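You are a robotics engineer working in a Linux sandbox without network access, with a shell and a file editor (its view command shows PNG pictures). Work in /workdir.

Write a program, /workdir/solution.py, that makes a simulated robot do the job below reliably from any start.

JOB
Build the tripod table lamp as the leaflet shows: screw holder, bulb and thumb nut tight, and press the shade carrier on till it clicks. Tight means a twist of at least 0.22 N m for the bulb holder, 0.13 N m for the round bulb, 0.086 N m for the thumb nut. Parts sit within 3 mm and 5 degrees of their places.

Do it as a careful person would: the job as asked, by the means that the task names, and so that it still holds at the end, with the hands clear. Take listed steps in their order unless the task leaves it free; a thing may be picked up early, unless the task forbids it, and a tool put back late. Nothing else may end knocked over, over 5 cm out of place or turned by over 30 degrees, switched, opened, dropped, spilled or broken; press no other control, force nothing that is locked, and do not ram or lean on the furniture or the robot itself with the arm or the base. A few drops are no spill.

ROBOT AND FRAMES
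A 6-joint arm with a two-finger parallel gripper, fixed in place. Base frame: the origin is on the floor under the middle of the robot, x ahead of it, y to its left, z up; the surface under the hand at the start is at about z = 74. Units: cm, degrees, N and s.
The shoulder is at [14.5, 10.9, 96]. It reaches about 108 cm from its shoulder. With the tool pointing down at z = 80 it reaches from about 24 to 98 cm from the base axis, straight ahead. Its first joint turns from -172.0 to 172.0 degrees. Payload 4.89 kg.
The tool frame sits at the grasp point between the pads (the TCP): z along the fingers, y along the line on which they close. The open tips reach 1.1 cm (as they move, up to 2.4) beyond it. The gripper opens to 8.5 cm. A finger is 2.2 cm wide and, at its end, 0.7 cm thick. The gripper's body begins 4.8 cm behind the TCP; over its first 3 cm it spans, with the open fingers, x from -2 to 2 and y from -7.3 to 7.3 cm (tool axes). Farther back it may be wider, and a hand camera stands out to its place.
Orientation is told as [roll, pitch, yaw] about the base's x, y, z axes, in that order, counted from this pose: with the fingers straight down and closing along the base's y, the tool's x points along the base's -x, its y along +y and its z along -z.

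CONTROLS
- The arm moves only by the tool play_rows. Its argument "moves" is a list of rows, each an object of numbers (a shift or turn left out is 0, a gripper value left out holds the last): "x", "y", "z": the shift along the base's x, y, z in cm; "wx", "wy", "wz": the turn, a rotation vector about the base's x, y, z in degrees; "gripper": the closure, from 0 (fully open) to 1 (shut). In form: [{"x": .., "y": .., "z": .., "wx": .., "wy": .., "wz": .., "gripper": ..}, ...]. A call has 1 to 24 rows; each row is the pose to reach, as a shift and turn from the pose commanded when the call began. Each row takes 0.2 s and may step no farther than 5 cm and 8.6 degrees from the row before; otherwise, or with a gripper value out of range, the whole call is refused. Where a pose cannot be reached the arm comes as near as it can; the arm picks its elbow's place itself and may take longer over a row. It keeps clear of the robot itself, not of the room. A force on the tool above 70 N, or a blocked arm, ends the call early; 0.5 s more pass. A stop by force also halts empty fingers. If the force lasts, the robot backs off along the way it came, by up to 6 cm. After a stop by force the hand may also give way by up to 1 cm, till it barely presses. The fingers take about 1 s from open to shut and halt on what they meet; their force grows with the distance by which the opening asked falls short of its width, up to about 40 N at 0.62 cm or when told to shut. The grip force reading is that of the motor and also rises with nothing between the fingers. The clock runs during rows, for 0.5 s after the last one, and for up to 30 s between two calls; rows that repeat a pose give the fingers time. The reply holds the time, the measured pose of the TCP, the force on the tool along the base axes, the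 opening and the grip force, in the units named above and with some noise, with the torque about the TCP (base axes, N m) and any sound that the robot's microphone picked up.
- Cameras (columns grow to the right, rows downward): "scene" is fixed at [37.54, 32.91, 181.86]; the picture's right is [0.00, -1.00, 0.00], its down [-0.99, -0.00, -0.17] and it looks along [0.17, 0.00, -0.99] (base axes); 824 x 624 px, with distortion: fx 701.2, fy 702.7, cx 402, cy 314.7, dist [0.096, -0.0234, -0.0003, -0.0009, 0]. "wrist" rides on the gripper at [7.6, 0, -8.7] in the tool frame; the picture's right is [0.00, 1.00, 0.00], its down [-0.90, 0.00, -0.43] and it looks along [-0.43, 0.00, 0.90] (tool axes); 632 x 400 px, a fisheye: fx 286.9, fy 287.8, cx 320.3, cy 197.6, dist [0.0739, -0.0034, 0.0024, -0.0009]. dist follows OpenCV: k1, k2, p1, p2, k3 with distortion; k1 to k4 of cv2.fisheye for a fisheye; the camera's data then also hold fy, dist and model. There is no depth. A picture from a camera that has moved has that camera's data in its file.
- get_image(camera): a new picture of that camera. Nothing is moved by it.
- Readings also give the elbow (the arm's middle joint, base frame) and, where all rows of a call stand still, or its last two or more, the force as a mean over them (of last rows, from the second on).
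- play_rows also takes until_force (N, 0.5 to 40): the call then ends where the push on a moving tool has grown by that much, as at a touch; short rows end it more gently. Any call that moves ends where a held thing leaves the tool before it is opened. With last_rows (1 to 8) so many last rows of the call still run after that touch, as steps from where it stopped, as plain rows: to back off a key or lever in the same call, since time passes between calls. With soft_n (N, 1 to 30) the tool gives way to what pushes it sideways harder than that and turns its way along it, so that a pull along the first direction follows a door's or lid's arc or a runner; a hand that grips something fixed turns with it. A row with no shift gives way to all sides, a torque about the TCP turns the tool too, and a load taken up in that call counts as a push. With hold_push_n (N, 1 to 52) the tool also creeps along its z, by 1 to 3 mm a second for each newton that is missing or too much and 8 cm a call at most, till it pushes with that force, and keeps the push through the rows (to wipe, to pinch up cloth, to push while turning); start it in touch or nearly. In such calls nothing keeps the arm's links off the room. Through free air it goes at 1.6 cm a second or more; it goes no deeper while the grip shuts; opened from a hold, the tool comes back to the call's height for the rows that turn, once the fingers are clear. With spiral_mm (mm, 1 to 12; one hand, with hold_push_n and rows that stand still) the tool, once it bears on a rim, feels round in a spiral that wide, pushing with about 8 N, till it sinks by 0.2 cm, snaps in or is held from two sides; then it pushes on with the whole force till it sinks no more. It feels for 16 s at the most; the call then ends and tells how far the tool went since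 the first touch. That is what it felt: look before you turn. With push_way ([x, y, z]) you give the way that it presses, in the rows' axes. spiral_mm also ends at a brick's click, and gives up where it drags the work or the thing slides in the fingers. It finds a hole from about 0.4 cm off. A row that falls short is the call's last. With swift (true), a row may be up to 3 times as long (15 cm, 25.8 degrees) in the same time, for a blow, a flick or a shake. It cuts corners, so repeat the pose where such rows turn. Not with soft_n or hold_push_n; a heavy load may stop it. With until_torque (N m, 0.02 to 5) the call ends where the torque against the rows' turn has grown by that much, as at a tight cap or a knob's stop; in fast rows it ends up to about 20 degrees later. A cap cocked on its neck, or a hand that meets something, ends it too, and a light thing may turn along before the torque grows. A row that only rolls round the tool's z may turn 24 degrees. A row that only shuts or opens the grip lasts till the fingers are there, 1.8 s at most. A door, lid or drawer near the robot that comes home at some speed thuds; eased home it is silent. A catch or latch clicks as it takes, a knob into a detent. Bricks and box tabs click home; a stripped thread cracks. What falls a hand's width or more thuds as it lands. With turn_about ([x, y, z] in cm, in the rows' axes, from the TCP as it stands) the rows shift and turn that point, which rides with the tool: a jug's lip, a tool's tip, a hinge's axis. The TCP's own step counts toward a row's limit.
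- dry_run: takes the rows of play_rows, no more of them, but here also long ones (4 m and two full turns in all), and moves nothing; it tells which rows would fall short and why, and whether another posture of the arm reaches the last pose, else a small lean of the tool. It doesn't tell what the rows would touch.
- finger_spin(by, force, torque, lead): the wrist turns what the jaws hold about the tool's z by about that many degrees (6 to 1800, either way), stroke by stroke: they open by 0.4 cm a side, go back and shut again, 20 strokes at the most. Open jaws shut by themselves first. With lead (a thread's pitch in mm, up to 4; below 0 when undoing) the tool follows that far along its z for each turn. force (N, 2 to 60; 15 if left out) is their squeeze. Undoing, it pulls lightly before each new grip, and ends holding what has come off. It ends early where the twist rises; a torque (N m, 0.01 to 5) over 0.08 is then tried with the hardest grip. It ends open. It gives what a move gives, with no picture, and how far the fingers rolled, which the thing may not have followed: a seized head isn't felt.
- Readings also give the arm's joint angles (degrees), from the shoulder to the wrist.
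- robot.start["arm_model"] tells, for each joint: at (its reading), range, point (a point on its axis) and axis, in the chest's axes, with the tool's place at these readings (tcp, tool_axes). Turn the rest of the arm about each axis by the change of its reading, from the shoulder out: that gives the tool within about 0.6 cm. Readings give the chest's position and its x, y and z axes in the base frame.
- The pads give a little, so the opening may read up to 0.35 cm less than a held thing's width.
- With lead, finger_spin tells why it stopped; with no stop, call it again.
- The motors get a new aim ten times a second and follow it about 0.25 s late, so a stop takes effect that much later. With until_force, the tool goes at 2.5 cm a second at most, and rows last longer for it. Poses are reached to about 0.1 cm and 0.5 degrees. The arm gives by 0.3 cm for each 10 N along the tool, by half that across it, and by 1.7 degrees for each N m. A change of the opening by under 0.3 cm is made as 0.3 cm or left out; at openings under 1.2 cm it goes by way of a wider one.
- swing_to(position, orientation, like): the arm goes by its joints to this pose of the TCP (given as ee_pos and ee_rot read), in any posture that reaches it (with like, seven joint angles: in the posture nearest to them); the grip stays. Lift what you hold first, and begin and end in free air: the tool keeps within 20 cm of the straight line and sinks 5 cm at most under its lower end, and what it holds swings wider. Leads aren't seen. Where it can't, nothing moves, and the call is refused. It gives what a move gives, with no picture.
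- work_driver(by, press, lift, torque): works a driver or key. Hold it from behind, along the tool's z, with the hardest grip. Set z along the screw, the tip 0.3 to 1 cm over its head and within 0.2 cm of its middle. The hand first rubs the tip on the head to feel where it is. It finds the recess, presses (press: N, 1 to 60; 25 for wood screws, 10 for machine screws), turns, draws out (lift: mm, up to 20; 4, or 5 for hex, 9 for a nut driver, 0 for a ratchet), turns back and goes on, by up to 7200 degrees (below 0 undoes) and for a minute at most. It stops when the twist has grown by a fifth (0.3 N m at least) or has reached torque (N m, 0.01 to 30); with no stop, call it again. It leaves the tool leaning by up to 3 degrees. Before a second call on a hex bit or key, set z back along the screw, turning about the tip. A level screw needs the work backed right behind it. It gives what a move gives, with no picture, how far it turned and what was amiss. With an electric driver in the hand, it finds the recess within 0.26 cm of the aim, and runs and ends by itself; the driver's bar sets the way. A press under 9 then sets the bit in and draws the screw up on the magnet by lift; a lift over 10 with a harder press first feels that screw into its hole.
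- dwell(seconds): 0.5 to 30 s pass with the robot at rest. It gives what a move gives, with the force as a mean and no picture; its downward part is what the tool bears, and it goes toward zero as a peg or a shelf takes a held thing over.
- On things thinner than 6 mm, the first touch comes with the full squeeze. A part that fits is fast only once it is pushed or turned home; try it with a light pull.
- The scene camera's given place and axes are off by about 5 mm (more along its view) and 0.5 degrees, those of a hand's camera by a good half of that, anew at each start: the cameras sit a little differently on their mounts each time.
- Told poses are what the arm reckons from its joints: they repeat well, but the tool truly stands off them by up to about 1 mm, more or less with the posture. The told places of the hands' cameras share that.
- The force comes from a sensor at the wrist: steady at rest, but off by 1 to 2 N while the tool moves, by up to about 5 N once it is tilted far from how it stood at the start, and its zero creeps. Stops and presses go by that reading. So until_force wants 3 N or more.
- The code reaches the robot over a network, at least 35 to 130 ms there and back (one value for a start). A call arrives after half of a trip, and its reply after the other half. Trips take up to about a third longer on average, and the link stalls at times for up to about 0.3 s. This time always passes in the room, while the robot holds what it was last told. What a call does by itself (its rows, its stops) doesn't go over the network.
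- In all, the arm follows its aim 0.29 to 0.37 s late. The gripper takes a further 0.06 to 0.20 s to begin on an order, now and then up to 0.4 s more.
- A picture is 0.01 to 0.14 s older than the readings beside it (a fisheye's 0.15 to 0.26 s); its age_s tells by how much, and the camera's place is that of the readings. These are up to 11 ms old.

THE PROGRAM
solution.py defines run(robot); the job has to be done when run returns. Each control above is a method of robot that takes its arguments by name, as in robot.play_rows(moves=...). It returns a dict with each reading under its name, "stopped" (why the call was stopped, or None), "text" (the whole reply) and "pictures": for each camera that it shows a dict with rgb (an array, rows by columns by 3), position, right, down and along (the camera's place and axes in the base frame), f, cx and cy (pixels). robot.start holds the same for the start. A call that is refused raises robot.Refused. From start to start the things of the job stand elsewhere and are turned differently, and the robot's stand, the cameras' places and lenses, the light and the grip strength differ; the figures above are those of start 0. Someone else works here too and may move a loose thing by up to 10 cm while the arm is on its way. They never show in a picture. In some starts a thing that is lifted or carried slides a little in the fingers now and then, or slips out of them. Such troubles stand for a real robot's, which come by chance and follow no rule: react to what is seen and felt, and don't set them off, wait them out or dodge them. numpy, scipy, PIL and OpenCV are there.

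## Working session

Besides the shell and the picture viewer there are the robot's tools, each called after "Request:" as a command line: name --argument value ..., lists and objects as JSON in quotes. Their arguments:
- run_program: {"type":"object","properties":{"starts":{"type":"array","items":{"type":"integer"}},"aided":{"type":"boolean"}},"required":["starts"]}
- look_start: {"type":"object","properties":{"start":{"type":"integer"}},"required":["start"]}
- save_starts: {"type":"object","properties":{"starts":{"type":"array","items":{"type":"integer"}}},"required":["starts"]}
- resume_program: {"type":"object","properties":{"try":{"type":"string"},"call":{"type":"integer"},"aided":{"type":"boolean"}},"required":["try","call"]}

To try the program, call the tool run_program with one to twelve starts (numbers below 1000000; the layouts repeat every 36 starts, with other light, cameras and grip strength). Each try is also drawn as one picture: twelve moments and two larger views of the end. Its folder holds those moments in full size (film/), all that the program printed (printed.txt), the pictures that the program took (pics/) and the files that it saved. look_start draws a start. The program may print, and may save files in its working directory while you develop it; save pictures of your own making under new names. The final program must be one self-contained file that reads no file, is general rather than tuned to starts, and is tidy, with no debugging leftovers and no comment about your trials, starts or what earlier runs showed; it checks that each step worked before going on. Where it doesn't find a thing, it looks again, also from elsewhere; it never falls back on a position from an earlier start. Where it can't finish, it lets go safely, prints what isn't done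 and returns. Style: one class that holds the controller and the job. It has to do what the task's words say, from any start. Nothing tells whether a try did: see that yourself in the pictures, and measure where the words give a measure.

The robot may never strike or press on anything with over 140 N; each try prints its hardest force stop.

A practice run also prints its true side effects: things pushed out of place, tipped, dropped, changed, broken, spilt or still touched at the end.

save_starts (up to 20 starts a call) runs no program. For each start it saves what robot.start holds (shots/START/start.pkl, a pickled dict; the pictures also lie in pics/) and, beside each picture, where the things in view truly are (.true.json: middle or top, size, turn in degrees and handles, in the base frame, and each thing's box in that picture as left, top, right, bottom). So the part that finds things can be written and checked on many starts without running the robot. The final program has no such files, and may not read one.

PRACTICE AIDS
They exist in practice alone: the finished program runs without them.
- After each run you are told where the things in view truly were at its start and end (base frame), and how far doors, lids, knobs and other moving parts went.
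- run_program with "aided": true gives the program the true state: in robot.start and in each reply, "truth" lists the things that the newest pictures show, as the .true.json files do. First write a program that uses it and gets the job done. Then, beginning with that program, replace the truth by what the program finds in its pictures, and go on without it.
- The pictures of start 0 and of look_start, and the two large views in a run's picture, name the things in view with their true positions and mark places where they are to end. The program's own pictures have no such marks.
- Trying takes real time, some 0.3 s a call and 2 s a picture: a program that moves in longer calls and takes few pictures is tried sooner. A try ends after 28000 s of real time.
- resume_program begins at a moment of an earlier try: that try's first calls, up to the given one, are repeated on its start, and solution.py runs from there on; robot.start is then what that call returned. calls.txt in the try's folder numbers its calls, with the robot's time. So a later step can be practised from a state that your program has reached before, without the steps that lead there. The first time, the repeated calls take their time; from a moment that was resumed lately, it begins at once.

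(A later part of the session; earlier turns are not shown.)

```bash
cd /workdir && cat src/a_base.py src/b_shapes.py
```

```text
import functools
import itertools

import cv2
import numpy as np
from scipy import ndimage
from scipy.sparse import csgraph
from scipy.spatial import KDTree
from scipy.spatial.distance import cdist
from scipy.spatial.transform import Rotation

X, Y, Z = np.eye(3)
TOOL_DOWN = np.diag([-1.0, 1.0, -1.0])


def remembered(function):
    """Keeps a function's results for arguments that are numbers or arrays."""
    results = {}

    def wrapper(*arguments):
        key = tuple((np.round(argument, 3) + 0.0).tobytes() for argument in arguments)
        if key not in results:
            results[key] = function(*arguments)
        return results[key]
    return wrapper


# ---------------------------------------------------------------- geometry

def unit(v):
    v = np.asarray(v, float)
    return v / np.maximum(np.linalg.norm(v, axis=-1, keepdims=True), 1e-12)


def turn(axis, degrees):
    """Rotation matrix about an axis."""
    return cv2.Rodrigues(unit(axis) * np.radians(degrees))[0]


def frame(rot=np.eye(3), pos=(0, 0, 0)):
    """4 x 4 pose from a rotation matrix and a position."""
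    pose = np.eye(4)
    pose[:3, :3], pose[:3, 3] = rot, pos
    return pose


def inverse(pose):
    return frame(pose[:3, :3].T, -pose[:3, :3].T @ pose[:3, 3])


def apply(pose, points):
    return np.asarray(points, float) @ pose[:3, :3].T + pose[:3, 3]


def shifted(pose, by):
    return frame(pose[:3, :3], pose[:3, 3] + by)


def twist(six):
    """Pose from a shift in cm and a rotation vector in degrees."""
    return frame(cv2.Rodrigues(np.radians(np.asarray(six[3:], float)))[0], six[:3])


def difference(start, end):
    """Shift and rotation vector, along the base axes, that lead from one pose to another."""
    rot = Rotation.from_matrix(end[:3, :3] @ start[:3, :3].T)
    return np.r_[end[:3, 3] - start[:3, 3], rot.as_rotvec(degrees=True)]


def moved(pose, six):
    return frame(twist(six)[:3, :3] @ pose[:3, :3], pose[:3, 3] + six[:3])


def heading(degrees):
    return np.array([np.cos(np.radians(degrees)), np.sin(np.radians(degrees)), 0.0])


def bearing(v):
    return np.degrees(np.arctan2(v[1], v[0]))


def angle(a, b):
    return np.degrees(np.arccos(np.clip(unit(a) @ unit(b), -1, 1)))


def wrap(degrees, period=360.0):
    return (degrees + period / 2) % period - period / 2


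def spaced(a, b, step):
    """Evenly spaced points on a segment, its ends left out."""
    a, b = np.asarray(a, float), np.asarray(b, float)
    n = max(1, int(round(np.linalg.norm(b - a) / step)))
    return a + np.outer((np.arange(n) + 0.5) / n, b - a)


# ---------------------------------------------------------------- the parts
# A shape is a list of pieces (kind, surface, data). Round parts stand on their origin, z up.
# A surface weighs the two picture channels, lightness and warmth, in which its outline shows.

WOOD, BRASS, WHITE, BLUE = (0.2, 0.8), (0.3, 0.8), (1.3, 0.4), (0.4, 0.8)
CLOTH, HOLE, STEEL = (1.0, 1.6), (1.0, 0.0), None

SOCKET_RADIUS, SOCKET_FLOOR, FOOT_TOP, ROD_TOP = 5.4, 1.0, 2.4, 16.2
LEG_HALF, LEG_OFFSET, LEG_KINK, LEG_WIDTH, LEG_THICK = 6.6, 1.98, 4.91, 0.65, 0.7
GLOBE_HEIGHT, GLOBE_RADIUS, STAND_FLOOR = 4.75, 1.95, 0.4
SADDLE_TOP, STUD_TOP, BOSS_BOTTOM, BOSS_TOP = 9.71, 11.95, 9.14, 10.58


def lathe(surface, *outline):
    """A round piece; its outline (radius, height) runs anticlockwise."""
    return "lathe", surface, np.array(outline, float)


def tube(surface, inner, outer, low, high):
    return lathe(surface, (inner, low), (outer, low), (outer, high), (inner, high))


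def disc(surface, radius, height, low_bevel, high_bevel):
    return lathe(surface, (0, 0), (radius - low_bevel, 0), (radius, low_bevel), (radius, height - high_bevel),
                 (radius - high_bevel, height), (0, height))


def wire(surface, a, b, radius):
    return "wire", surface, np.array([[*a, radius], [*b, radius]], float)


def round_hole(radius, height):
    return "mark", HOLE, np.array([heading(a) * radius + Z * height for a in range(0, 360, 20)])


def socket_hole(degrees):
    corners = [(SOCKET_RADIUS + 0.66 * i, 0.76 * j, FOOT_TOP) for i, j in ((1, 1), (-1, 1), (-1, -1), (1, -1))]
    return "mark", HOLE, np.array(corners) @ turn(Z, degrees).T


def leg_piece():
    half = np.array([(LEG_OFFSET - LEG_WIDTH, -LEG_KINK), (LEG_OFFSET - LEG_WIDTH, -LEG_HALF),
                     (LEG_OFFSET + LEG_WIDTH, -LEG_HALF), (LEG_OFFSET + LEG_WIDTH, -LEG_KINK)])
    return "prism", WOOD, np.vstack([half, -half])


def globe_outline():
    arc = np.radians(np.arange(-25, 90, 11.5))
    return [*zip(GLOBE_RADIUS * np.cos(arc), GLOBE_HEIGHT + GLOBE_RADIUS * np.sin(arc)),
            (0, GLOBE_HEIGHT + GLOBE_RADIUS)]


SHAPES = {
    "foot": [disc(WOOD, 7.51, FOOT_TOP, 0.13, 0.2), tube(STEEL, 0, 0.68, FOOT_TOP, 14.2), tube(STEEL, 0, 0.49, 14.2, ROD_TOP),
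             socket_hole(0), socket_hole(120), socket_hole(240)],
    "leg": [leg_piece()],
    "hub": [disc(WOOD, 2.85, 2.0, 0.1, 0.19), round_hole(0.51, 2.0)],
    "holder": [lathe(WHITE, (0, 0), (2.77, 0), (2.8, 0.4), (2.22, 0.4), (2.22, 2.88), (2.13, 2.88), (2.13, 3.58), (0, 3.58)),
               round_hole(0.75, 3.5)],
    "stand": [tube(BLUE, 0, 2.4, 0, 2.0), round_hole(0.8, 2.0)],
    "bulb": [lathe(WHITE, (0, 1.48), (1.05, 1.48), (1.21, 2.7), (1.51, 3.46), *globe_outline()), tube(STEEL, 0, 0.55, 0, 1.48)],
    "carrier": [tube(BRASS, 2.33, 2.68, 0, 1.17), tube(BRASS, 0, 1.07, 8.95, SADDLE_TOP),
                tube(BRASS, 0, 0.26, SADDLE_TOP, STUD_TOP),
                *(wire(BRASS, (2.64 * s, 0, 1.17), (2.64 * s, 0, 7.9), 0.19) for s in (1, -1)),
                *(wire(BRASS, (2.64 * s, 0, 7.9), (s, 0, 9.27), 0.19) for s in (1, -1))],
    "shade": [tube(BRASS, 0, 1.18, BOSS_BOTTOM, BOSS_TOP), round_hole(0.31, BOSS_TOP), tube(CLOTH, 8.54, 8.85, 0, 10.03),
              *(wire(BRASS, heading(a) * 1.3 + Z * 9.5, heading(a) * 8.3 + Z * 9.5, 0.17) for a in (0, 120, 240))],
    "nut": [lathe(BRASS, (0, 0), (0.95, 0), (1.3, 0.4), (1.3, 1.73), (1.13, 1.97), (0.53, 2.3), (0, 2.4))],
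}

# How a part can rest on the table: its pose there, and the turn after which it looks the same.
UPRIGHT = frame()
RESTS = {
    "foot": [(UPRIGHT, 0)],
    "leg": [(frame(turn(X, 90 * s), Z * 0.73), 180) for s in (1, -1)],
    "hub": [(UPRIGHT, 0)],
    "holder": [(UPRIGHT, 0)],
    "stand": [(UPRIGHT, 0)],
    "bulb": [(frame(turn(Y, 73.5), Z * 0.53), 360)],
    "carrier": [*((frame(turn(Y, 101) @ turn(Z, 90 + roll), Z * 2.9), 360) for roll in (14, -14)),
                (frame(turn(Y, 90), Z * 2.75), 360), (UPRIGHT, 180)],
    "shade": [(UPRIGHT, 120)],
    "nut": [(UPRIGHT, 0)],
}


def polygon_distance(corners, points):
    """Signed distance of points in a plane from a polygon."""
    edge = np.roll(corners, -1, 0) - corners
    u, v = points[:, :1] - corners[:, 0], points[:, 1:] - corners[:, 1]
    t = np.clip((u * edge[:, 0] + v * edge[:, 1]) / (edge ** 2).sum(1), 0, 1)
    nearest = np.sqrt(((u - t * edge[:, 0]) ** 2 + (v - t * edge[:, 1]) ** 2).min(1))
    crossed = ((v >= 0) != (v >= edge[:, 1])) & ((u * edge[:, 1] < v * edge[:, 0]) == (edge[:, 1] > 0))
    return np.where(crossed.sum(1) % 2, -nearest, nearest)


def shape_distance(shape, points):
    """Signed distance of points, given in the shape's own frame."""
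    nearest = np.full(len(points), np.inf)
    for kind, _, data in shape:
        if kind == "lathe":
            d = polygon_distance(data, np.c_[np.hypot(points[:, 0], points[:, 1]), points[:, 2]])
        elif kind == "prism":
            a, b = polygon_distance(data, points[:, ::2]), abs(points[:, 1]) - LEG_THICK
            d = np.hypot(np.maximum(a, 0), np.maximum(b, 0)) + np.minimum(np.maximum(a, b), 0)
        elif kind == "wire":
            p, run = points - data[0, :3], data[1, :3] - data[0, :3]
            d = np.linalg.norm(p - np.outer(np.clip(p @ run / (run @ run), 0, 1), run), axis=1) - data[0, 3]
        else:
            continue
        nearest = np.minimum(nearest, d)
    return nearest


@functools.lru_cache(maxsize=None)
def part_box(kind):
    """Middle and half size of the box round a part."""
    corners = []
    for piece, _, data in SHAPES[kind]:
        for side in (1, -1):
            if piece == "lathe":
                corners += [(side * r, side * r, z) for r, z in data]
            elif piece == "prism":
                corners += [(x, side * LEG_THICK, z) for x, z in data]
            elif piece == "wire":
                corners += [end[:3] + side * end[3] for end in data]
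    low, high = np.min(corners, 0), np.max(corners, 0)
    return (high + low) / 2, (high - low) / 2 + 0.15


@functools.lru_cache(maxsize=None)
def part_spheres(kind):
    """Spheres that cover a part, in its own frame."""
    middle, half = part_box(kind)
    step = max(0.7, np.median(half) / 6)
    axes = [m + step * np.arange(-(h // step) - 1, h // step + 1.5) for m, h in zip(middle, half)]
    cells = np.stack(np.meshgrid(*axes), -1).reshape(-1, 3)
    outside = np.maximum(shape_distance(SHAPES[kind], cells), 0)
    return np.c_[cells, 0.65 * step - 0.7 * outside][outside < 0.45 * step]


def part(kind, pose):
    return dict(kind=kind, pose=pose)


def lies(thing):
    return thing["pose"][2, 2] < 0.9


def centre(thing):
    return apply(thing["pose"], part_box(thing["kind"])[0])


def placed_spheres(thing):
    spheres = part_spheres(thing["kind"])
    return np.c_[apply(thing["pose"], spheres[:, :3]), spheres[:, 3]]


def part_distance(thing, points, within):
    """Distance of points from a part; beyond `within` it is only a lower bound."""
    middle, half = part_box(thing["kind"])
    local = apply(inverse(thing["pose"]), points)
    d = np.linalg.norm(np.maximum(abs(local - middle) - half, 0), axis=1)
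    near = d <= within
    if near.any():
        d[near] = shape_distance(SHAPES[thing["kind"]], local[near])
    return d


def lathe_contour(outline, eye, step):
    """Points and tangents of a round piece's silhouette."""
    radius, towards = max(np.hypot(*eye[:2]), 1e-6), np.arctan2(eye[1], eye[0])
    edges = unit(np.roll(outline, -1, 0) - outline)
    normals = edges[:, ::-1] * [1, -1]
    for i, (corner, normal, before) in enumerate(zip(outline, normals, np.roll(normals, 1, 0))):
        if normal[0] > 0.05:
            r, z = spaced(corner, outline[(i + 1) % len(outline)], step).T
            cosine = (r - normal[1] * (eye[2] - z) / normal[0]) / radius
            r, z, cosine = (v[abs(cosine) < 0.97] for v in (r, z, cosine))
            for around in (towards + np.arccos(cosine), towards - np.arccos(cosine)):
                out = np.c_[np.cos(around), np.sin(around), 0 * around]
                points = out * r[:, None] + Z * z[:, None]
                yield points, np.cross(out * normal[0] + Z * normal[1], points - eye)
        if corner[0] > 0.2 and before[0] * normal[1] > before[1] * normal[0]:
            around = np.linspace(0, 2 * np.pi, max(12, int(6.3 * corner[0] / step)), endpoint=False)
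            sight = np.c_[radius * np.cos(around - towards) - corner[0], np.full(len(around), eye[2] - corner[1])]
            around = around[(sight @ normal) * (sight @ before) < 0]
            yield (np.c_[corner[0] * np.cos(around), corner[0] * np.sin(around), np.full(len(around), corner[1])],
                   np.c_[-np.sin(around), np.cos(around), 0 * around])


def piece_contour(kind, data, eye, step):
    """Points and tangents of the lines that a piece shows to an eye."""
    if kind == "lathe":
        yield from lathe_contour(data, eye, step)
    elif kind == "wire":
        run = data[1, :3] - data[0, :3]
        points = spaced(data[0, :3], data[1, :3], 1.5 * step)
        for side in (1, -1):
            yield points + side * data[0, 3] * unit(np.cross(run, points - eye)), points * 0 + run
    else:
        corners = data if kind == "mark" else np.insert(data, 1, 0, axis=1)
        for a, b in zip(corners, np.roll(corners, -1, 0)):
            trim = unit(b - a) * min(0.15, 0.2 * np.linalg.norm(b - a))
            points = spaced(a + trim, b - trim, step)
            if kind == "mark":
                yield points, points * 0 + b - a
                continue
            for side in (1, -1):
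                if (side * eye[1] > LEG_THICK) != ((eye - a) @ np.cross(Y, b - a) > 0):
                    yield points + side * LEG_THICK * Y, points * 0 + b - a


def contour(thing, eye):
    """Points, tangents and channel weights of a part's outline, in its own frame."""
    step = max(0.15, np.linalg.norm(eye - centre(thing)) / 130)
    eye = apply(inverse(thing["pose"]), eye)
    rows = np.vstack([np.c_[points, unit(tangents), np.tile(surface, (len(points), 1))]
                      for kind, surface, data in SHAPES[thing["kind"]] if surface
                      for points, tangents in piece_contour(kind, data, eye, step)])
    return rows[:, :3], rows[:, 3:6], rows[:, 6:]
```

```bash
cd /workdir && cat src/c_vision.py
```

```text
# ---------------------------------------------------------------- pictures

FIELD_OF_VIEW = np.radians(62)
AREA = np.array([(-32.0, -52.0), (118.0, 112.0)])
LOWEST, TALLEST, LEAFLET_SLOPE = 7.5, 28.0, 1.85
SEEN, FOUND, SURE = 0.42, 0.55, 0.72
CAMERA_PLACE, MOUNT_SLACK = np.array([7.6, 0, -8.7]), (0.5, 0.5, 0.5, 0.4, 0.4, 0.4)
SLICE_CELL, SLICE_HEIGHTS = 0.4, (0.7, 1.3, 2.0, 2.7, 3.4, 5.1, 9.6)


def make_view(picture, tool, gap):
    u, _, v = np.linalg.svd(np.column_stack([picture[k] for k in ("right", "down", "along")]))
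    return dict(rgb=np.asarray(picture["rgb"], np.uint8), told=frame(u @ v, picture["position"]), tool=tool, gap=gap,
                focal=np.array([picture["f"], picture["fy"]]), middle=np.array([picture["cx"], picture["cy"]]),
                bend=np.r_[np.array(picture["dist"])[::-1], 1.0])


def project(view, points):
    """Fisheye pixels of points in the base frame."""
    p = (points - view["pose"][:3, 3]) @ view["pose"][:3, :3]
    radius = np.maximum(np.hypot(p[..., 0], p[..., 1]), 1e-9)
    off_axis = np.arctan2(radius, p[..., 2])
    return p[..., :2] * (off_axis * np.polyval(view["bend"], off_axis ** 2) / radius)[..., None] * view["focal"] + view["middle"]


def sample(image, pixels, interpolation=cv2.INTER_LINEAR):
    """Values of an image at a 2-D array of pixels; zero outside it."""
    return cv2.remap(image, pixels.astype(np.float32), None, interpolation)


def blot(view, mask, spheres):
    """Clears the pixels of a mask that spheres cover."""
    local = apply(inverse(view["pose"]), spheres[:, :3])
    ranges = np.linalg.norm(local, axis=1)
    ahead = (ranges > 1.3 * spheres[:, 3]) & (local[:, 2] > 0.2 * ranges)
    sizes = 1.15 * view["focal"][0] * np.arcsin(spheres[ahead, 3] / ranges[ahead])
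    for pixel, size in zip(project(view, spheres[ahead, :3]), sizes):
        cv2.circle(mask, (int(pixel[0]), int(pixel[1])), int(size) + 2, 0, -1)
    return mask


def aim(view, mount, doubt=0.1):
    """Sets a view's camera pose from the mount's correction and masks the hand in it."""
    view["pose"] = view["told"] @ mount
    mask = np.zeros(view["rgb"].shape[:2], np.uint8)
    rim = view["focal"][0] * FIELD_OF_VIEW * np.polyval(view["bend"], FIELD_OF_VIEW ** 2)
    cv2.circle(mask, tuple(int(c) for c in view["middle"]), int(rim), 1, -1)
    mask[:3] = mask[-3:] = mask[:, :3] = mask[:, -3:] = 0
    hand = hand_spheres(round(view["gap"], 1))
    hand = hand[hand[:, 2] > -9]
    view["mask"] = blot(view, mask, np.c_[apply(view["tool"], hand[:, :3]), hand[:, 3] + doubt])


def table_colour(views, level):
    """The table's colour: what most of the surface within the arm's reach shows."""
    spots = np.array([[heading(b) * r + Z * level for b in range(0, 60)] for r in range(40, 80)])
    colours = np.vstack([sample(v["rgb"], project(v, spots))[sample(v["mask"], project(v, spots)) > 0] for v in views]) * 1.0
    warmth = (colours[:, 0] - colours[:, 2]) / (colours.sum(1) + 30)
    return np.median(colours[warmth < np.percentile(warmth, 50)], axis=0)


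def develop(view, table):
    """Adds the lightness and warmth channels, in which the table is neutral grey, and tells golden from red."""
    rgb = view["rgb"] / table.astype(np.float32)
    light, red = rgb.mean(2), rgb[..., 0] - rgb[..., 2]
    view["channels"] = np.dstack([light, red / np.sqrt(light + 0.08)])
    view["golden"] = cv2.GaussianBlur(rgb[..., 1] - rgb[..., 2] - 0.28 * red, None, 1.0) > 0


def outline_in(view, thing, others):
    """The part of a thing's contour that neither it, nor the hand, nor other things hide."""
    eye = view["pose"][:3, 3]
    local, tangents, weights = contour(thing, eye)
    points = apply(thing["pose"], local)
    seen = sample(view["mask"], project(view, points)[None], cv2.INTER_NEAREST)[0] > 0
    steps = np.r_[0.15, 0.3, np.arange(0.5, min(36, np.linalg.norm(centre(thing) - eye)), 0.4)]
    rays = (points[seen, None] + unit(eye - points[seen])[:, None] * steps[:, None]).reshape(-1, 3)
    limits = np.tile(np.minimum(0.03 * steps, 0.1) - 0.05, seen.sum())
    hidden = part_distance(thing, rays, 0.05) < limits
    sight = unit(eye - centre(thing))
    for other in others:
        reach = sum(np.linalg.norm(part_box(t["kind"])[1]) for t in (thing, other))
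        if other is not thing and np.linalg.norm(np.cross(centre(other) - centre(thing), sight)) < reach:
            hidden |= part_distance(other, rays, 0.15) < 0.15
    seen[seen] = ~hidden.reshape(-1, len(steps)).any(1)
    return local[seen], tangents[seen], weights[seen]


def find_edges(view, pixels, normals, weights, reach):
    """Offset and strength of the best edge across each contour point, within `reach` pixels."""
    steps = np.arange(-np.ceil(reach) - 1.5, np.ceil(reach) + 1.6, 0.5)
    lines = pixels[:, None] + normals[:, None] * steps[:, None]
    along = (normals[:, ::-1] * [1, -1])[:, None]
    profile = sum(sample(view["channels"], lines + k * along, cv2.INTER_CUBIC) for k in (-1, 0, 1)) / 3
    slope = 2 * np.linalg.norm(ndimage.gaussian_filter1d(profile, 1.4, axis=1, order=1) * weights[:, None], axis=2)
    peaks = (slope[:, 1:-1] >= slope[:, 2:]) & (slope[:, 1:-1] >= slope[:, :-2])
    merit = np.minimum(slope[:, 1:-1], 0.2) * peaks * np.exp(-(steps[1:-1] / reach) ** 2)
    best, rows = merit.argmax(1) + 1, np.arange(len(pixels))
    a, b, c = (slope[rows, best + k] for k in (-1, 0, 1))
    offsets = steps[best] + 0.5 * np.clip(0.5 * (a - c) / np.minimum(a - 2 * b + c, -1e-9), -1, 1)
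    return offsets, np.clip((b - 0.015) / 0.06, 0, 1) * (merit.max(1) > 0)


def compare(view, pose, outline, reach):
    """Contour points, how their edge offsets change as they move, the offsets and their strengths."""
    local, tangents, weights = outline
    points = apply(pose, local)
    pixels = project(view, points)
    rates = np.stack([project(view, points + 0.01 * axis) - pixels for axis in (X, Y, Z)], -1) / 0.01
    normals = unit(np.einsum("nij,nj->ni", rates, tangents @ pose[:3, :3].T))[:, ::-1] * [1, -1]
    slopes = np.einsum("ni,nij->nj", normals, rates)
    reach = max(1.8, reach * np.median(np.linalg.norm(slopes, axis=1)))
    return (points, slopes, *find_edges(view, pixels, normals, weights, reach), reach)


def motion_rates(about, points, slopes):
    """Change of the edge offsets with shifts along and turns about a frame's axes."""
    return np.c_[slopes @ about[:3, :3], np.radians(np.cross(points - about[:3, 3], slopes) @ about[:3, :3])]


def adjust(group, views, about, slack, reaches, others=(), camera=(0,) * 6):
    """Moves a rigid group of things, and the camera on its mount, until contours lie on edges.

    The group may shift along and turn about the axes of the frame `about` by about `slack` (cm, degrees),
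    the camera by about `camera`. Returns the correction to the mount.
    """
    slack, state = np.r_[slack, camera], np.zeros(12)
    starts, cameras = [thing["pose"] for thing in group], [view["pose"] for view in views]
    for stage, reach in enumerate(reaches):
        if stage % 3 == 0:
            outlines = [(thing, view, outline_in(view, thing, others)) for thing in group for view in views]
        blocks = []
        for thing, view, outline in outlines:
            if len(outline[0]) >= 5:
                points, slopes, offsets, strengths, pixels = compare(view, thing["pose"], outline, reach)
                rates = np.c_[motion_rates(about, points, slopes), -motion_rates(view["pose"], points, slopes)]
                trust = strengths * min(1, 25 / len(points)) / 0.3 ** 2
                blocks.append(np.c_[rates * slack, offsets, trust, np.full(len(points), max(0.45, pixels / 4))])
        if not blocks:
            break
        table = np.vstack(blocks)
        rates, (offsets, trust, scale), change = table[:, :-3], table[:, -3:].T, 0 * state
        for _ in range(6):
            weighted = rates.T * trust / (1 + ((rates @ change - offsets) / scale) ** 2)
            change = np.linalg.solve(weighted @ rates + np.eye(12), weighted @ offsets - state)
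        state += change
        for thing, start in zip(group, starts):
            thing["pose"] = about @ twist((state * slack)[:6]) @ inverse(about) @ start
        for view, pose in zip(views, cameras):
            view["pose"] = pose @ twist((state * slack)[6:])
    return twist((state * slack)[6:])


def agreement(thing, view, others=()):
    """Share of a thing's visible contour that lies on edges in a view, and the number of its points."""
    outline = outline_in(view, thing, others)
    if len(outline[0]) < 8:
        return 0.0, 0
    _, slopes, offsets, strengths, _ = compare(view, thing["pose"], outline, 0.12)
    tolerance = np.maximum(0.9, 0.1 * np.linalg.norm(slopes, axis=1))
    return float(np.mean(strengths * np.exp(-(offsets / tolerance) ** 2))), len(offsets)


def score(group, views, others=()):
    """Share of all the things' contour points in all the views that lie on edges."""
    shares, counts = np.array([agreement(thing, view, others) for thing in group for view in views] + [(0, 4)]).T
    return float(shares @ counts / counts.sum())


def best_views(thing, views, most):
    """The nearest views that show a thing's middle."""
    spot = centre(thing)
    showing = [v for v in views if sample(v["mask"], project(v, spot)[None, None], cv2.INTER_NEAREST).any()]
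    return sorted(showing, key=lambda v: np.linalg.norm(v["pose"][:3, 3] - spot))[:most]


def resting_slack(thing, shift=1.0, level=0.0):
    """Frame and slack for fitting a thing that rests on the table."""
    pose, kind = thing["pose"], thing["kind"]
    if kind in ("bulb", "carrier") and lies(thing):
        axes = turn(Z, bearing(pose[:3, 2]))
        return frame(axes, centre(thing)), (shift, shift, 0.1, 8 * (kind == "carrier"), 2, 10)
    return frame(pos=centre(thing)), (shift, shift, level, 0, 0, 10 * (kind in ("foot", "leg", "carrier", "shade")))


def grid(cell, height):
    xs, ys = (np.arange(low, high, cell) for low, high in AREA.T)
    return np.stack([*np.meshgrid(xs, ys, indexing="ij"), np.full((len(xs), len(ys)), height)], -1).astype(np.float32)


def tones(view):
    """How warm, how white and how blue each pixel is, from 0 to 1."""
    light, warmth = cv2.split(view["channels"])
    warm = cv2.GaussianBlur(warmth * np.sqrt(light + 0.08) / (light + 0.15), None, 0.7)
    around = cv2.medianBlur(np.clip(light * 110, 0, 255).astype(np.uint8), 71) / np.float32(110)
    white = np.clip((light / (around + 0.02) - 1.0) / 0.25, 0, 1) * np.clip((0.3 - abs(warm)) / 0.1, 0, 1)
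    return np.dstack([np.clip((warm - 0.2) / 0.3, 0, 1) * view["golden"], white, np.clip((-warm - 0.15) / 0.25, 0, 1)])


def colour_slices(views, level):
    """For each height, how well all views agree that a cell is warm, white or blue."""
    grids = [grid(SLICE_CELL, level + height) for height in SLICE_HEIGHTS]
    totals = np.zeros((len(grids), *grids[0].shape[:2], 4), np.float32)
    for view in views:
        image = np.dstack([np.log(0.1 + 0.9 * tones(view)), np.ones(view["mask"].shape, np.float32)]) * view["mask"][..., None]
        for total, cells in zip(totals, grids):
            total += sample(image, project(view, cells))
    return np.exp((totals[..., :3] - 1) / (totals[..., 3:] + 0.43))


def template(kind, rest):
    """For each slice that cuts a resting part, a mask that counts its inside up and its surroundings down."""
    surface = SHAPES[kind][0][1]
    pieces = [piece for piece in SHAPES[kind] if piece[1] == surface]
    middle = centre(part(kind, rest)) * [1, 1, 0]
    n = int((max(part_box(kind)[1]) + 2.5) / SLICE_CELL)
    cells = np.mgrid[-n:n + 1, -n:n + 1, 0:1].reshape(3, -1).T * SLICE_CELL + middle
    d = np.array([shape_distance(pieces, apply(inverse(rest), cells + Z * h)) for h in SLICE_HEIGHTS])
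    inside = (d < 0.15).reshape(len(d), 2 * n + 1, -1)
    around = ((d > 0.6) & (d < 1.6)).reshape(inside.shape) & inside.any((1, 2))[:, None, None]
    masks = (inside / inside.sum() - around / around.sum()).astype(np.float32)
    return {i: mask for i, mask in enumerate(masks) if mask.any()}, middle


def proposals(kind, slices, level, count):
    """Likely resting poses of a kind of part, best first."""
    tone = {WHITE: 1, BLUE: 2}.get(SHAPES[kind][0][1], 0)
    planes = [np.ascontiguousarray(s[..., tone]) for s in slices]
    found = []
    for rest, period in RESTS[kind]:
        masks, middle = template(kind, rest)
        best, yaws = np.zeros_like(planes[0]), np.zeros_like(planes[0])
        for yaw in range(0, max(period, 1), 15 if kind == "bulb" else 9):
            fit = 0
            for i, mask in masks.items():
                spin = cv2.getRotationMatrix2D((len(mask) // 2,) * 2, yaw, 1)
                fit = fit + cv2.filter2D(planes[i], -1, cv2.warpAffine(mask, spin, mask.shape))
            yaws[fit > best], best = yaw, np.maximum(best, fit)
        for i, j in np.argwhere((best == ndimage.maximum_filter(best, 11)) & (best > 0.05)):
            spot = frame(turn(Z, yaws[i, j]), [*(AREA[0] + SLICE_CELL * np.array([i, j])), level])
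            found.append((best[i, j], spot @ shifted(rest, -middle)))
    return [part(kind, pose) for _, pose in sorted(found, key=lambda f: -f[0])[:count]]


def face_sockets(foot, views):
    """Turns the foot's frame till its sockets lie on the dark holes."""
    spots = apply(foot["pose"], [[heading(a + b) * SOCKET_RADIUS + Z * FOOT_TOP for a in range(120)] for b in (0, 120, 240)])
    light = sum(np.where(sample(v["mask"], project(v, spots)), sample(v["channels"], project(v, spots))[..., 0], 1) for v in views)
    foot["pose"] = foot["pose"] @ frame(turn(Z, ndimage.gaussian_filter1d(light.sum(0), 4, mode="wrap").argmin()))


def overlaps(a, b):
    """Whether two things would have to share much of their room."""
    if {a["kind"], b["kind"]} == {"bulb", "stand"} and not lies(a) and not lies(b):
        return False
    return max((part_distance(t, placed_spheres(u)[:, :3], 0.2) < 0.2).mean() for t, u in ((a, b), (b, a))) > 0.2


def lookalikes(thing):
    """Other resting poses that show nearly the same outline."""
    kind, pose = thing["kind"], thing["pose"]
    if kind == "leg":
        along = unit([LEG_OFFSET, 0, -LEG_KINK])
        return [pose @ frame(turn(along, flip), along * slide) for flip in (0, 180) for slide in (-0.9, 0, 0.9)]
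    if kind == "bulb" and lies(thing):
        globe = frame(pos=apply(pose, Z * GLOBE_HEIGHT))
        return [globe @ frame(turn(Z, yaw)) @ inverse(globe) @ pose for yaw in range(30, 360, 30)]
    if kind == "carrier" and lies(thing):
        return [pose @ frame(turn(Z, roll)) for roll in (28, -28)]
    period = {"carrier": 180, "shade": 120}.get(kind, 0)
    return [pose @ frame(turn(Z, yaw)) for yaw in range(15, period, 15)]


def bulb_in(stand):
    return part("bulb", shifted(stand["pose"], STAND_FLOOR * Z))


def tried(thing, views, known):
    """Fits a proposed part to the views that show it best; returns its score and the part."""
    near = best_views(thing, views, 5)
    if len(near) < 2:
        return 0.0, thing
    if thing["kind"] == "foot":
        face_sockets(thing, near)
    if thing["kind"] == "stand":
        known = known + [bulb_in(thing)]
    adjust([thing], near, *resting_slack(thing), (0.7, 0.5, 0.35, 0.25, 0.15), known)
    return score([thing], near, known), thing


def detect(kind, count, views, slices, level, known):
    """Finds up to `count` loose parts of a kind, each checked by its outline in several views."""
    found, least = [], FOUND if SHAPES[kind][0][1] == WHITE else SEEN
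    stood = [bulb_in(t) for t in known if (kind, t["kind"]) == ("bulb", "stand")]
    for thing in stood + proposals(kind, slices, level, 30):
        sure = [t for merit, t in found if merit > SURE]
        if len(sure) < count and not any(overlaps(thing, t) for t in known + sure):
            found.append(tried(thing, views, known))
    chosen = []
    for merit, thing in sorted(found, key=lambda f: -f[0]):
        if merit > 0.7 * least and len(chosen) < count and not any(overlaps(thing, t) for t in known + chosen):
            rivals = [tried(part(kind, pose), views, known) for pose in lookalikes(thing)]
            merit, thing = max([(merit, thing)] + rivals, key=lambda f: f[0])
            chosen += [thing] * (merit > least)
    return chosen


def bare_table(view):
    """Pixels that show bare table: wide, smooth, grey regions."""
    smooth = cv2.GaussianBlur(view["channels"], None, 1.5) * np.float32([1, 0.7])
    slope = np.sqrt((cv2.Sobel(smooth, -1, 1, 0) ** 2 + cv2.Sobel(smooth, -1, 0, 1) ** 2).sum(2)) / 8
    plain = (slope < 0.019) & (abs(smooth[..., 1]) < 0.1) & (smooth[..., 0] > 0.35) & (view["mask"] > 0)
    plain = cv2.morphologyEx(plain.astype(np.uint8), cv2.MORPH_OPEN, np.ones((3, 3), np.uint8))
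    _, labels, stats, _ = cv2.connectedComponentsWithStats(plain, connectivity=4)
    wide = np.flatnonzero(stats[:, cv2.CC_STAT_AREA] > 2500)
    bare = np.isin(labels, wide[wide > 0]).astype(np.uint8)
    return cv2.morphologyEx(cv2.dilate(bare, np.ones((3, 3), np.uint8)), cv2.MORPH_CLOSE, np.ones((5, 5), np.uint8))


def hull(mask):
    corners = cv2.convexHull(np.argwhere(mask)[:, ::-1].astype(np.int32))
    return cv2.fillConvexPoly(np.zeros(mask.shape, np.uint8), corners, 1) > 0


def rectangle(mask):
    corners = cv2.boxPoints(cv2.minAreaRect(np.argwhere(mask)[:, ::-1].astype(np.int32)))
    return cv2.fillConvexPoly(np.zeros(mask.shape, np.uint8), corners.round().astype(np.int32), 1) > 0


def pieces_of(mask, least):
    """A mask without its connected pieces of less than `least` cells."""
    labels, _ = ndimage.label(mask)
    return mask & (np.bincount(labels.ravel())[labels] >= least)


def distances_to(thing, spots):
    """Distances of spots from a thing, as seen from above."""
    return KDTree(placed_spheres(thing)[:, :2]).query(spots[..., :2])[0]


def lean_back(heights, base):
    """Lowers the front of leaflets: tall things that lean away from a long, straight edge facing the robot."""
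    labels, _ = ndimage.label(pieces_of(heights > 0.5 * TALLEST, 200))
    for label in range(1, labels.max() + 1):
        cells = np.argwhere(labels == label) + AREA[0] - base[:2]
        edges = []
        for back in bearing(cells.mean(0)) + np.arange(-60, 60.0):
            depths = cells @ heading(back)[:2]
            fronts = np.arange(depths.min(), depths.max(), 0.25)
            before, at, behind = (np.searchsorted(np.sort(depths), fronts + k) for k in (-2, 0, 2))
            lengths = (behind - 2 * at + before) / 2
            edges.append((lengths.max(), depths - fronts[lengths.argmax()]))
        length, depths = max(edges, key=lambda edge: edge[0])
        if length > 27:
            slope = np.where(depths > -1.5, np.maximum(LOWEST, LEAFLET_SLOPE * (depths + 1)), TALLEST)
            heights[labels == label] = np.minimum(heights[labels == label], slope)


def obstacle_heights(views, known, level, base):
    """Heights of all that isn't a known part, and where the table is bare, in cells of 1 cm.

    A spot is free down to the lowest line of sight that passes over it to bare table. Beyond the
    table's outline and the robot's own surroundings stand walls.
    """
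    ground = grid(1.0, level)
    votes = []
    for view in views:
        usable = view["mask"].copy()
        for thing in known:
            blot(view, usable, placed_spheres(thing) + [0, 0, 0, 0.4])
        votes.append(sample(np.dstack([bare_table(view) * usable, usable]).astype(np.float32), project(view, ground)))
    bare, seen = sum(votes).transpose(2, 0, 1)
    table = pieces_of(bare > 0.45 * np.maximum(seen, 1), 1000)
    if not table.any():
        raise RuntimeError("no table in sight")
    ranges = np.linalg.norm(ground[..., :2] - base[:2], axis=-1)
    outline = hull(table | ndimage.binary_erosion(rectangle(table)) & (ranges > 75))
    for thing in known:
        under = distances_to(thing, ground) < 2.2
        table |= ndimage.binary_fill_holes(under) & outline
    blocked = pieces_of(ndimage.binary_opening(outline & ~table & ((seen > 0.5) | (ranges > 42)), np.ones((2, 2))), 7)
    heights = np.where(blocked, TALLEST, 0.0)
    for height in np.arange(LOWEST, TALLEST, 2.0):
        for view, vote in zip(views, votes):
            eye = view["pose"][:3, 3]
            ends = eye[:2] + (ground[..., :2] - eye[:2]) * (eye[2] - level) / max(eye[2] - level - height, 1)
            through = sample(vote[..., 0] * table, (ends - AREA[0])[..., ::-1]) > 0.9
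            heights[through] = np.minimum(heights[through], height)
    lean_back(heights, base)
    heights[~hull(outline | (ranges < 38))] = np.inf
    return heights, outline & ~blocked
```

```bash
cd /workdir && cat src/d_arm.py src/e_grasps.py
```

```text
# ---------------------------------------------------------------- arm and clearance

BODY_CORNER, SELF_MARGIN = (14.0, -6.5), 3.0


def arm_layout(start):
    """Link lengths and joint ranges, read from the arm's own description."""
    model = start["arm_model"]
    point = np.array(model["point"]) + start["chest position"]
    tcp = np.array(model["tcp"]) + start["chest position"]
    side = heading(model["at"][0] + 90)
    flat = point - np.outer((point - point[0]) @ side, side)
    return dict(
        base=point[0],
        upper=np.linalg.norm(flat[3] - flat[1]),
        fore=np.linalg.norm(flat[4] - flat[3]),
        link=np.linalg.norm(flat[6] - flat[5] + np.array(model["axis"][6]) * ((flat[5] - flat[6]) @ model["axis"][6])),
        hand=(tcp - point[5]) @ model["axis"][6],
        offset=(point[5] - point[0]) @ side,
        limits=np.delete(np.array(model["range"]), 2, axis=0))


def arm_chain(arm, q):
    """Tool pose at these joint angles, and the corner points of the arm."""
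    out, side = heading(q[0]), heading(q[0] + 90)
    a, b, c, d = np.radians([q[1], q[1] + q[2], q[1] + q[2] - q[3], q[4]])
    elbow = arm["base"] + arm["upper"] * (np.sin(a) * out + np.cos(a) * Z)
    first = elbow + arm["fore"] * (np.sin(b) * out + np.cos(b) * Z)
    link = np.cos(c) * out - np.sin(c) * Z
    second = first + arm["offset"] * side
    third = second + arm["link"] * link
    z = np.cos(d) * side - np.sin(d) * (np.sin(c) * out + np.cos(c) * Z)
    x = turn(z, q[5]) @ -link
    tool = frame(np.column_stack([x, np.cross(z, x), z]), third + arm["hand"] * z)
    return tool, (elbow, first, second, third)


def arm_joints(arm, tool):
    """Joint angles for a tool pose, elbow up and well within all limits, or None."""
    z = tool[:3, 2]
    third = tool[:3, 3] - arm["hand"] * z - arm["base"]
    radius = np.hypot(*third[:2])
    if radius < 1.7 * arm["offset"]:
        return None
    q1 = bearing(third) - np.degrees(np.arcsin(arm["offset"] / radius))
    out, side = heading(q1), heading(q1 + 90)
    pitch = np.arctan2(-z @ out, -z[2])
    link = np.cos(pitch) * out - np.sin(pitch) * Z
    first = third - arm["link"] * link
    reach, rise, a, b = first @ out, first[2], arm["upper"], arm["fore"]
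    bend = (reach ** 2 + rise ** 2 - a * a - b * b) / (2 * a * b)
    if not np.cos(np.radians(160)) < bend < np.cos(np.radians(14)):
        return None
    q3 = np.arccos(bend)
    q2 = np.arctan2(reach, rise) - np.arctan2(b * np.sin(q3), a + b * bend)
    q6 = np.arctan2(np.cross(-link, tool[:3, 0]) @ z, -link @ tool[:3, 0])
    q = np.r_[q1, np.degrees([q2, q3, q2 + q3 - pitch, np.arccos(np.clip(z @ side, -1, 1)), q6])]
    inside = np.all(q > arm["limits"][:, 0] + 3) and np.all(q < arm["limits"][:, 1] - 3)
    return q if inside and 15 < q[4] < 143 else None


def finger_reach(gap):
    """How far the finger tips stand beyond the TCP at this opening."""
    return 1.1 + 5.75 * (np.sqrt(1 - ((gap / 2 - 0.57) / 5.75) ** 2) - 0.765)


def beads(a, b, radius, step=None):
    """A row of spheres (x, y, z, radius) that covers a capsule."""
    n = int(np.ceil(np.linalg.norm(np.subtract(b, a)) / (step or radius))) + 1
    return np.c_[np.linspace(a, b, n), np.full(n, radius)]


@functools.lru_cache(maxsize=None)
def hand_spheres(gap):
    """Spheres that fill the hand, in the tool frame."""
    tip, half = finger_reach(gap), gap / 2
    swing = np.radians(40) - np.arcsin((half - 0.57) / 5.75)
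    crank = (3.06 + 3.15 * np.cos(swing) + 0.38 * np.sin(swing), -8.35 + 3.15 * np.sin(swing) - 0.38 * np.cos(swing))
    knuckle, hinge = (half + 2.55, tip - 5.1), (half + 0.75, tip - 4.45)
    links = [((half + 0.38, tip - 0.33), (half + 0.38, tip - 3.75), 0.38, (-0.77, 0, 0.77)),
             ((half + 0.75, tip - 3.5), knuckle, 0.55, (-0.55, 0.55)),
             (knuckle, crank, 0.6, (-0.8, 0.8)),
             (crank, (3.06, -8.35), 0.7, (0,)),
             (hinge, (1.32, -7.75), 0.6, (-1.35, 0, 1.35))]
    rows = [beads((x, s * a[0], a[1]), (x, s * b[0], b[1]), radius, 0.7)
            for a, b, radius, offsets in links for x in offsets for s in (-1, 1)]
    rows += [beads((0, -1.8, -7.0), (0, 1.8, -7.0), 2.1), beads((0, 0, -10.5), (0, 0, -20), 4.1, 2),
             beads((3, 0, -12), (6.5, 0, -10.7), 1.0), beads((8.2, 0, -10), (8.2, 0, -10), 2.3)]
    rows += [beads((x, y, -8.6), (x, y, -11.2), 1.2) for x in (-4.2, -5.5) for y in (-0.7, 0.7)]
    return np.vstack(rows)


def robot_spheres(arm, q, gap, load=None):
    """Spheres that fill the arm, the hand and its load; None where the robot would meet itself."""
    tool, (elbow, first, second, third) = arm_chain(arm, q)
    side = second - first
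    if any((end[:2] < BODY_CORNER).all() for end in (elbow, elbow + side)):
        return None
    hand = hand_spheres(round(gap, 1))
    hand = hand if load is None else np.vstack([hand, load])
    hand = np.c_[apply(tool, hand[:, :3]), hand[:, 3]]
    links = np.vstack([beads(arm["base"] + side, elbow + side, 6.0), beads(elbow, first, 5.0)])
    if (cdist(hand[:, :3], links[:, :3]) - links[:, 3] - hand[:, 3:]).min() < SELF_MARGIN:
        return None
    return np.vstack([hand, links[4:], beads(first - 0.15 * side, second, 5.0, 3),
                      beads(second - 0.2 * (third - second), third, 4.7, 3),
                      beads(third - 2 * tool[:3, 2], third + 4 * tool[:3, 2], 4.7, 3)])


def straight(start, end, step):
    """Poses along a straight line, no more than `step` cm and 7 degrees apart."""
    way = difference(start, end)
    n = int(max(np.linalg.norm(way[:3]) / step, np.linalg.norm(way[3:]) / 7)) + 1
    return [moved(start, way * (i + 1) / n) for i in range(n)]


def joint_distance(a, b):
    """The most, in cm, that the tool can travel between two sets of joint angles."""
    return abs(b - a) @ [1.7, 1.5, 1.1, 0.6, 0.6, 0.4]


def joint_steps(a, b):
    """Joint angles from a to b in steps that move the tool by less than a row may."""
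    return np.linspace(a, b, int(joint_distance(a, b) / 4) + 2)[1:]


def cheapest_path(lengths, surcharge):
    """Nodes on the cheapest way from node 0 to node 1; a link's surcharge is worked out only when it is wanted."""
    priced = set()
    while True:
        total, before = csgraph.dijkstra(lengths, indices=0, return_predecessors=True)
        if total[1] == np.inf:
            return None
        path = [1]
        while path[0]:
            path.insert(0, before[path[0]])
        links = list(zip(path, path[1:]))
        unpriced = [link for link in links[-1:] + links if link not in priced]
        if not unpriced:
            return path
        priced.add(unpriced[0])
        lengths[unpriced[0]] += surcharge(*unpriced[0])


def thinned(start, poses):
    """Leaves out the poses that a row of at most 4 cm and 7.5 degrees can pass over."""
    kept = [start]
    for pose, following in zip(poses, poses[1:]):
        way = difference(kept[-1], following)
        if np.linalg.norm(way[:3]) > 4 or np.linalg.norm(way[3:]) > 7.5:
            kept.append(pose)
    return kept[1:] + poses[-1:]


def backed(tool, distance):
    return shifted(tool, -distance * tool[:3, 2])


def leaning(azimuth, tilt, roll=0):
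    """Orientation of a tool that points down, leant towards an azimuth, then rolled."""
    return turn(Z, azimuth) @ turn(Y, -tilt) @ turn(Z, roll) @ TOOL_DOWN


# ---------------------------------------------------------------- grasps and seats

# Round parts: width between the pads, and how low on the part the finger tips go.
ROUND_GRIPS = {"foot": (0.98, 14.6), "hub": (5.7, 0.35), "holder": (4.46, 1.2), "bulb": (3.85, GLOBE_HEIGHT - 1.2),
               "shade": (2.36, 9.82), "nut": (2.66, 0.55)}

# For each part: what it goes onto, its height there when set down, how far it enters,
# the heights above that at which to look, and how much farther it is then screwed or pressed.
SEATS = {"leg": ("foot", SOCKET_FLOOR + LEG_HALF, 1.3, (3.0,), 0),
         "hub": ("foot", 13.0, 3.2, (5.5,), 0),
         "holder": ("hub", 2.4, 0.8, (3.5,), 0.4),
         "bulb": ("holder", 2.85, 0.7, (3.0,), 0.8),
         "carrier": ("holder", 1.3, 2.25, (9.0, 3.2), 0.9),
         "shade": ("carrier", SADDLE_TOP - BOSS_BOTTOM, 2.24, (13.0, 4.5), 0),
         "nut": ("shade", BOSS_TOP + 0.53, 0.27, (3.0,), 0.53)}
SEAT_YAWS = {"carrier": range(30, 360, 60), "shade": range(60, 360, 120)}
STAND_SEAT = ("stand", STAND_FLOOR, 1.6, (3.5,), 0)

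# Screwed parts: the thread's pitch in mm, and the twist in N m to which they are tightened.
THREADS = {"holder": (1.5, 0.33), "bulb": (2.6, 0.21), "nut": (0.85, 0.15)}


def grasp(rot, tip, width, cost=0.0, play=1.8):
    """A hold on a part: the tool's pose in the part's frame, with the finger tips' middle at `tip`."""
    return dict(pose=frame(rot, tip - rot[:, 2] * finger_reach(width)), width=width, opening=width + play, cost=cost)


def tool_axes(z, y):
    return np.column_stack([np.cross(y, z), y, z])


def round_grasps(kind, tilts):
    width, low = ROUND_GRIPS[kind]
    for tilt, azimuth in itertools.product(tilts, range(0, 360, 20)):
        rot = leaning(azimuth, tilt)
        inset = 1.1 - min(abs(tilt) / 40, 0.5)
        corner = Z * low - np.sign(tilt or 1) * inset * heading(azimuth)
        yield grasp(rot, corner - np.sign(tilt or 1) * 1.1 * rot[:, 0], width, abs(tilt) / 40)


def leg_grasps(leg, final):
    """Holds on a lying leg's slanted middle; the final ones lean so that it can be stood up."""
    up = Y * np.sign(leg["pose"][2, 1])
    choices = ((50, 1.0, 0), (56, 1.5, 0.15), (60, 2.0, 0.3))
    if not final:
        choices = [(slope, 1.1 if slope < 90 else -1.1, abs(slope - 90) / 40) for slope in (89, 75, 60, 45, 105, 120)]
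    for end, (slope, offset, cost) in itertools.product((1, -1), choices):
        along = end * unit([LEG_OFFSET, 0, -LEG_KINK])
        z = np.cos(np.radians(slope)) * along - np.sin(np.radians(slope)) * up
        rot = tool_axes(z, np.cross(along, up) * -1)
        rot = rot if rot[:, 0] @ along > 0 else tool_axes(z, -rot[:, 1])
        corner = along * (offset if final else -offset) - 0.5 * up
        yield grasp(rot, corner + np.sign(90 - slope) * 1.1 * rot[:, 0], 2 * LEG_WIDTH, cost)


def lying_bulb_grasps(bulb, final):
    """Holds on the globe; the final ones lean towards the cap, so that the bulb can be stood up."""
    up = bulb["pose"][2, :3]
    across = unit(np.cross(up, Z))
    pitches = (28, 18, 38) if final else range(-50, 51, 10)
    for pitch, yaw, roll, flip in itertools.product(pitches, (0, 15, -15), (0,) if final else (0, 12, -12, 22, -22), (1, -1)):
        y = turn(up, yaw) @ across
        spin = turn(np.cross(y, up), roll)
        rot = spin @ tool_axes(turn(y, pitch) @ -up, flip * y)
        past = 1.1 - abs(roll) / 35 - max(abs(pitch) - 30, 0) / 80
        cost = abs(pitch - 28 * final) / 50 + abs(yaw) / 40 + abs(roll) / 20 + 0.3 * final * (rot[2, 0] > 0)
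        yield grasp(rot, Z * GLOBE_HEIGHT + past * rot[:, 2], ROUND_GRIPS["bulb"][0], cost)


def carrier_grasps(carrier, final):
    """Holds across both wires, or across the ring where the wires lie one above the other."""
    up = carrier["pose"][2, :3]
    roll = np.degrees(np.arcsin(np.clip(up[0], -1, 1))) * np.sign(up[1])
    if not lies(carrier):
        holds = [(X, 6.0, 1.0, 5.66, 0)]
    elif abs(roll) > 32:
        holds = [(unit(np.cross(up, Z)), 0.9, 1.0, 5.36, 0)]
    else:
        holds = [(heading(-share * roll), height, 0.6 + abs(share * roll) / 35, 5.28 * heading(share * roll)[0] + 0.38, share)
                 for share, height in ((0, 4.5), (0.25, 3.3), (0.5, 3.3), (0.65, 2.6))]
    slopes = (75, 65, 85, 55, 45) if final else range(45, 150, 10)
    for (y, height, past, width, cost), slope, side, flip in itertools.product(holds, slopes, (1, -1), (1, -1)):
        rot = tool_axes(turn(side * y, slope) @ -Z, flip * y)
        awkward = abs(slope - (75 if final else 100)) / 60 + 0.4 * final * (rot[2, 0] > 0)
        if rot[:, 2] @ up < -0.1:
            yield grasp(rot, Z * height + past * rot[:, 2], width, cost + awkward, 1.4)


def grasps(thing, final):
    """Holds by which a part can be fitted (final), or just carried to a better place."""
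    kind = thing["kind"]
    if kind == "leg":
        return list(leg_grasps(thing, final))
    if kind == "carrier":
        return list(carrier_grasps(thing, final))
    if kind == "bulb" and lies(thing):
        return list(lying_bulb_grasps(thing, final))
    if not final:
        return list(round_grasps(kind, (0, 12, 24, 34, -24, -36, -48)))
    return list(round_grasps(kind, {"shade": (0, 8, 16, 24), "hub": (0, 10, 20)}.get(kind, (0,))))


def seat_poses(kind, seat, foot_yaw=0, taken=()):
    """Poses that a part may take on its base, in the base's frame, in which the foot is turned by `foot_yaw`."""
    if kind != "leg":
        return [frame(turn(Z, foot_yaw + yaw), Z * seat[1]) for yaw in SEAT_YAWS.get(kind, range(0, 360, 20))]
    upright = [frame(turn(Z, a), heading(a) * (SOCKET_RADIUS - LEG_OFFSET) + Z * seat[1]) for a in (0, 120, 240)]
    return [pose @ frame(turn(Y, flip)) for pose in upright for flip in (0, 180)
            if all(np.linalg.norm(pose[:3, 3] - spot) > 2 for spot in taken)]
```

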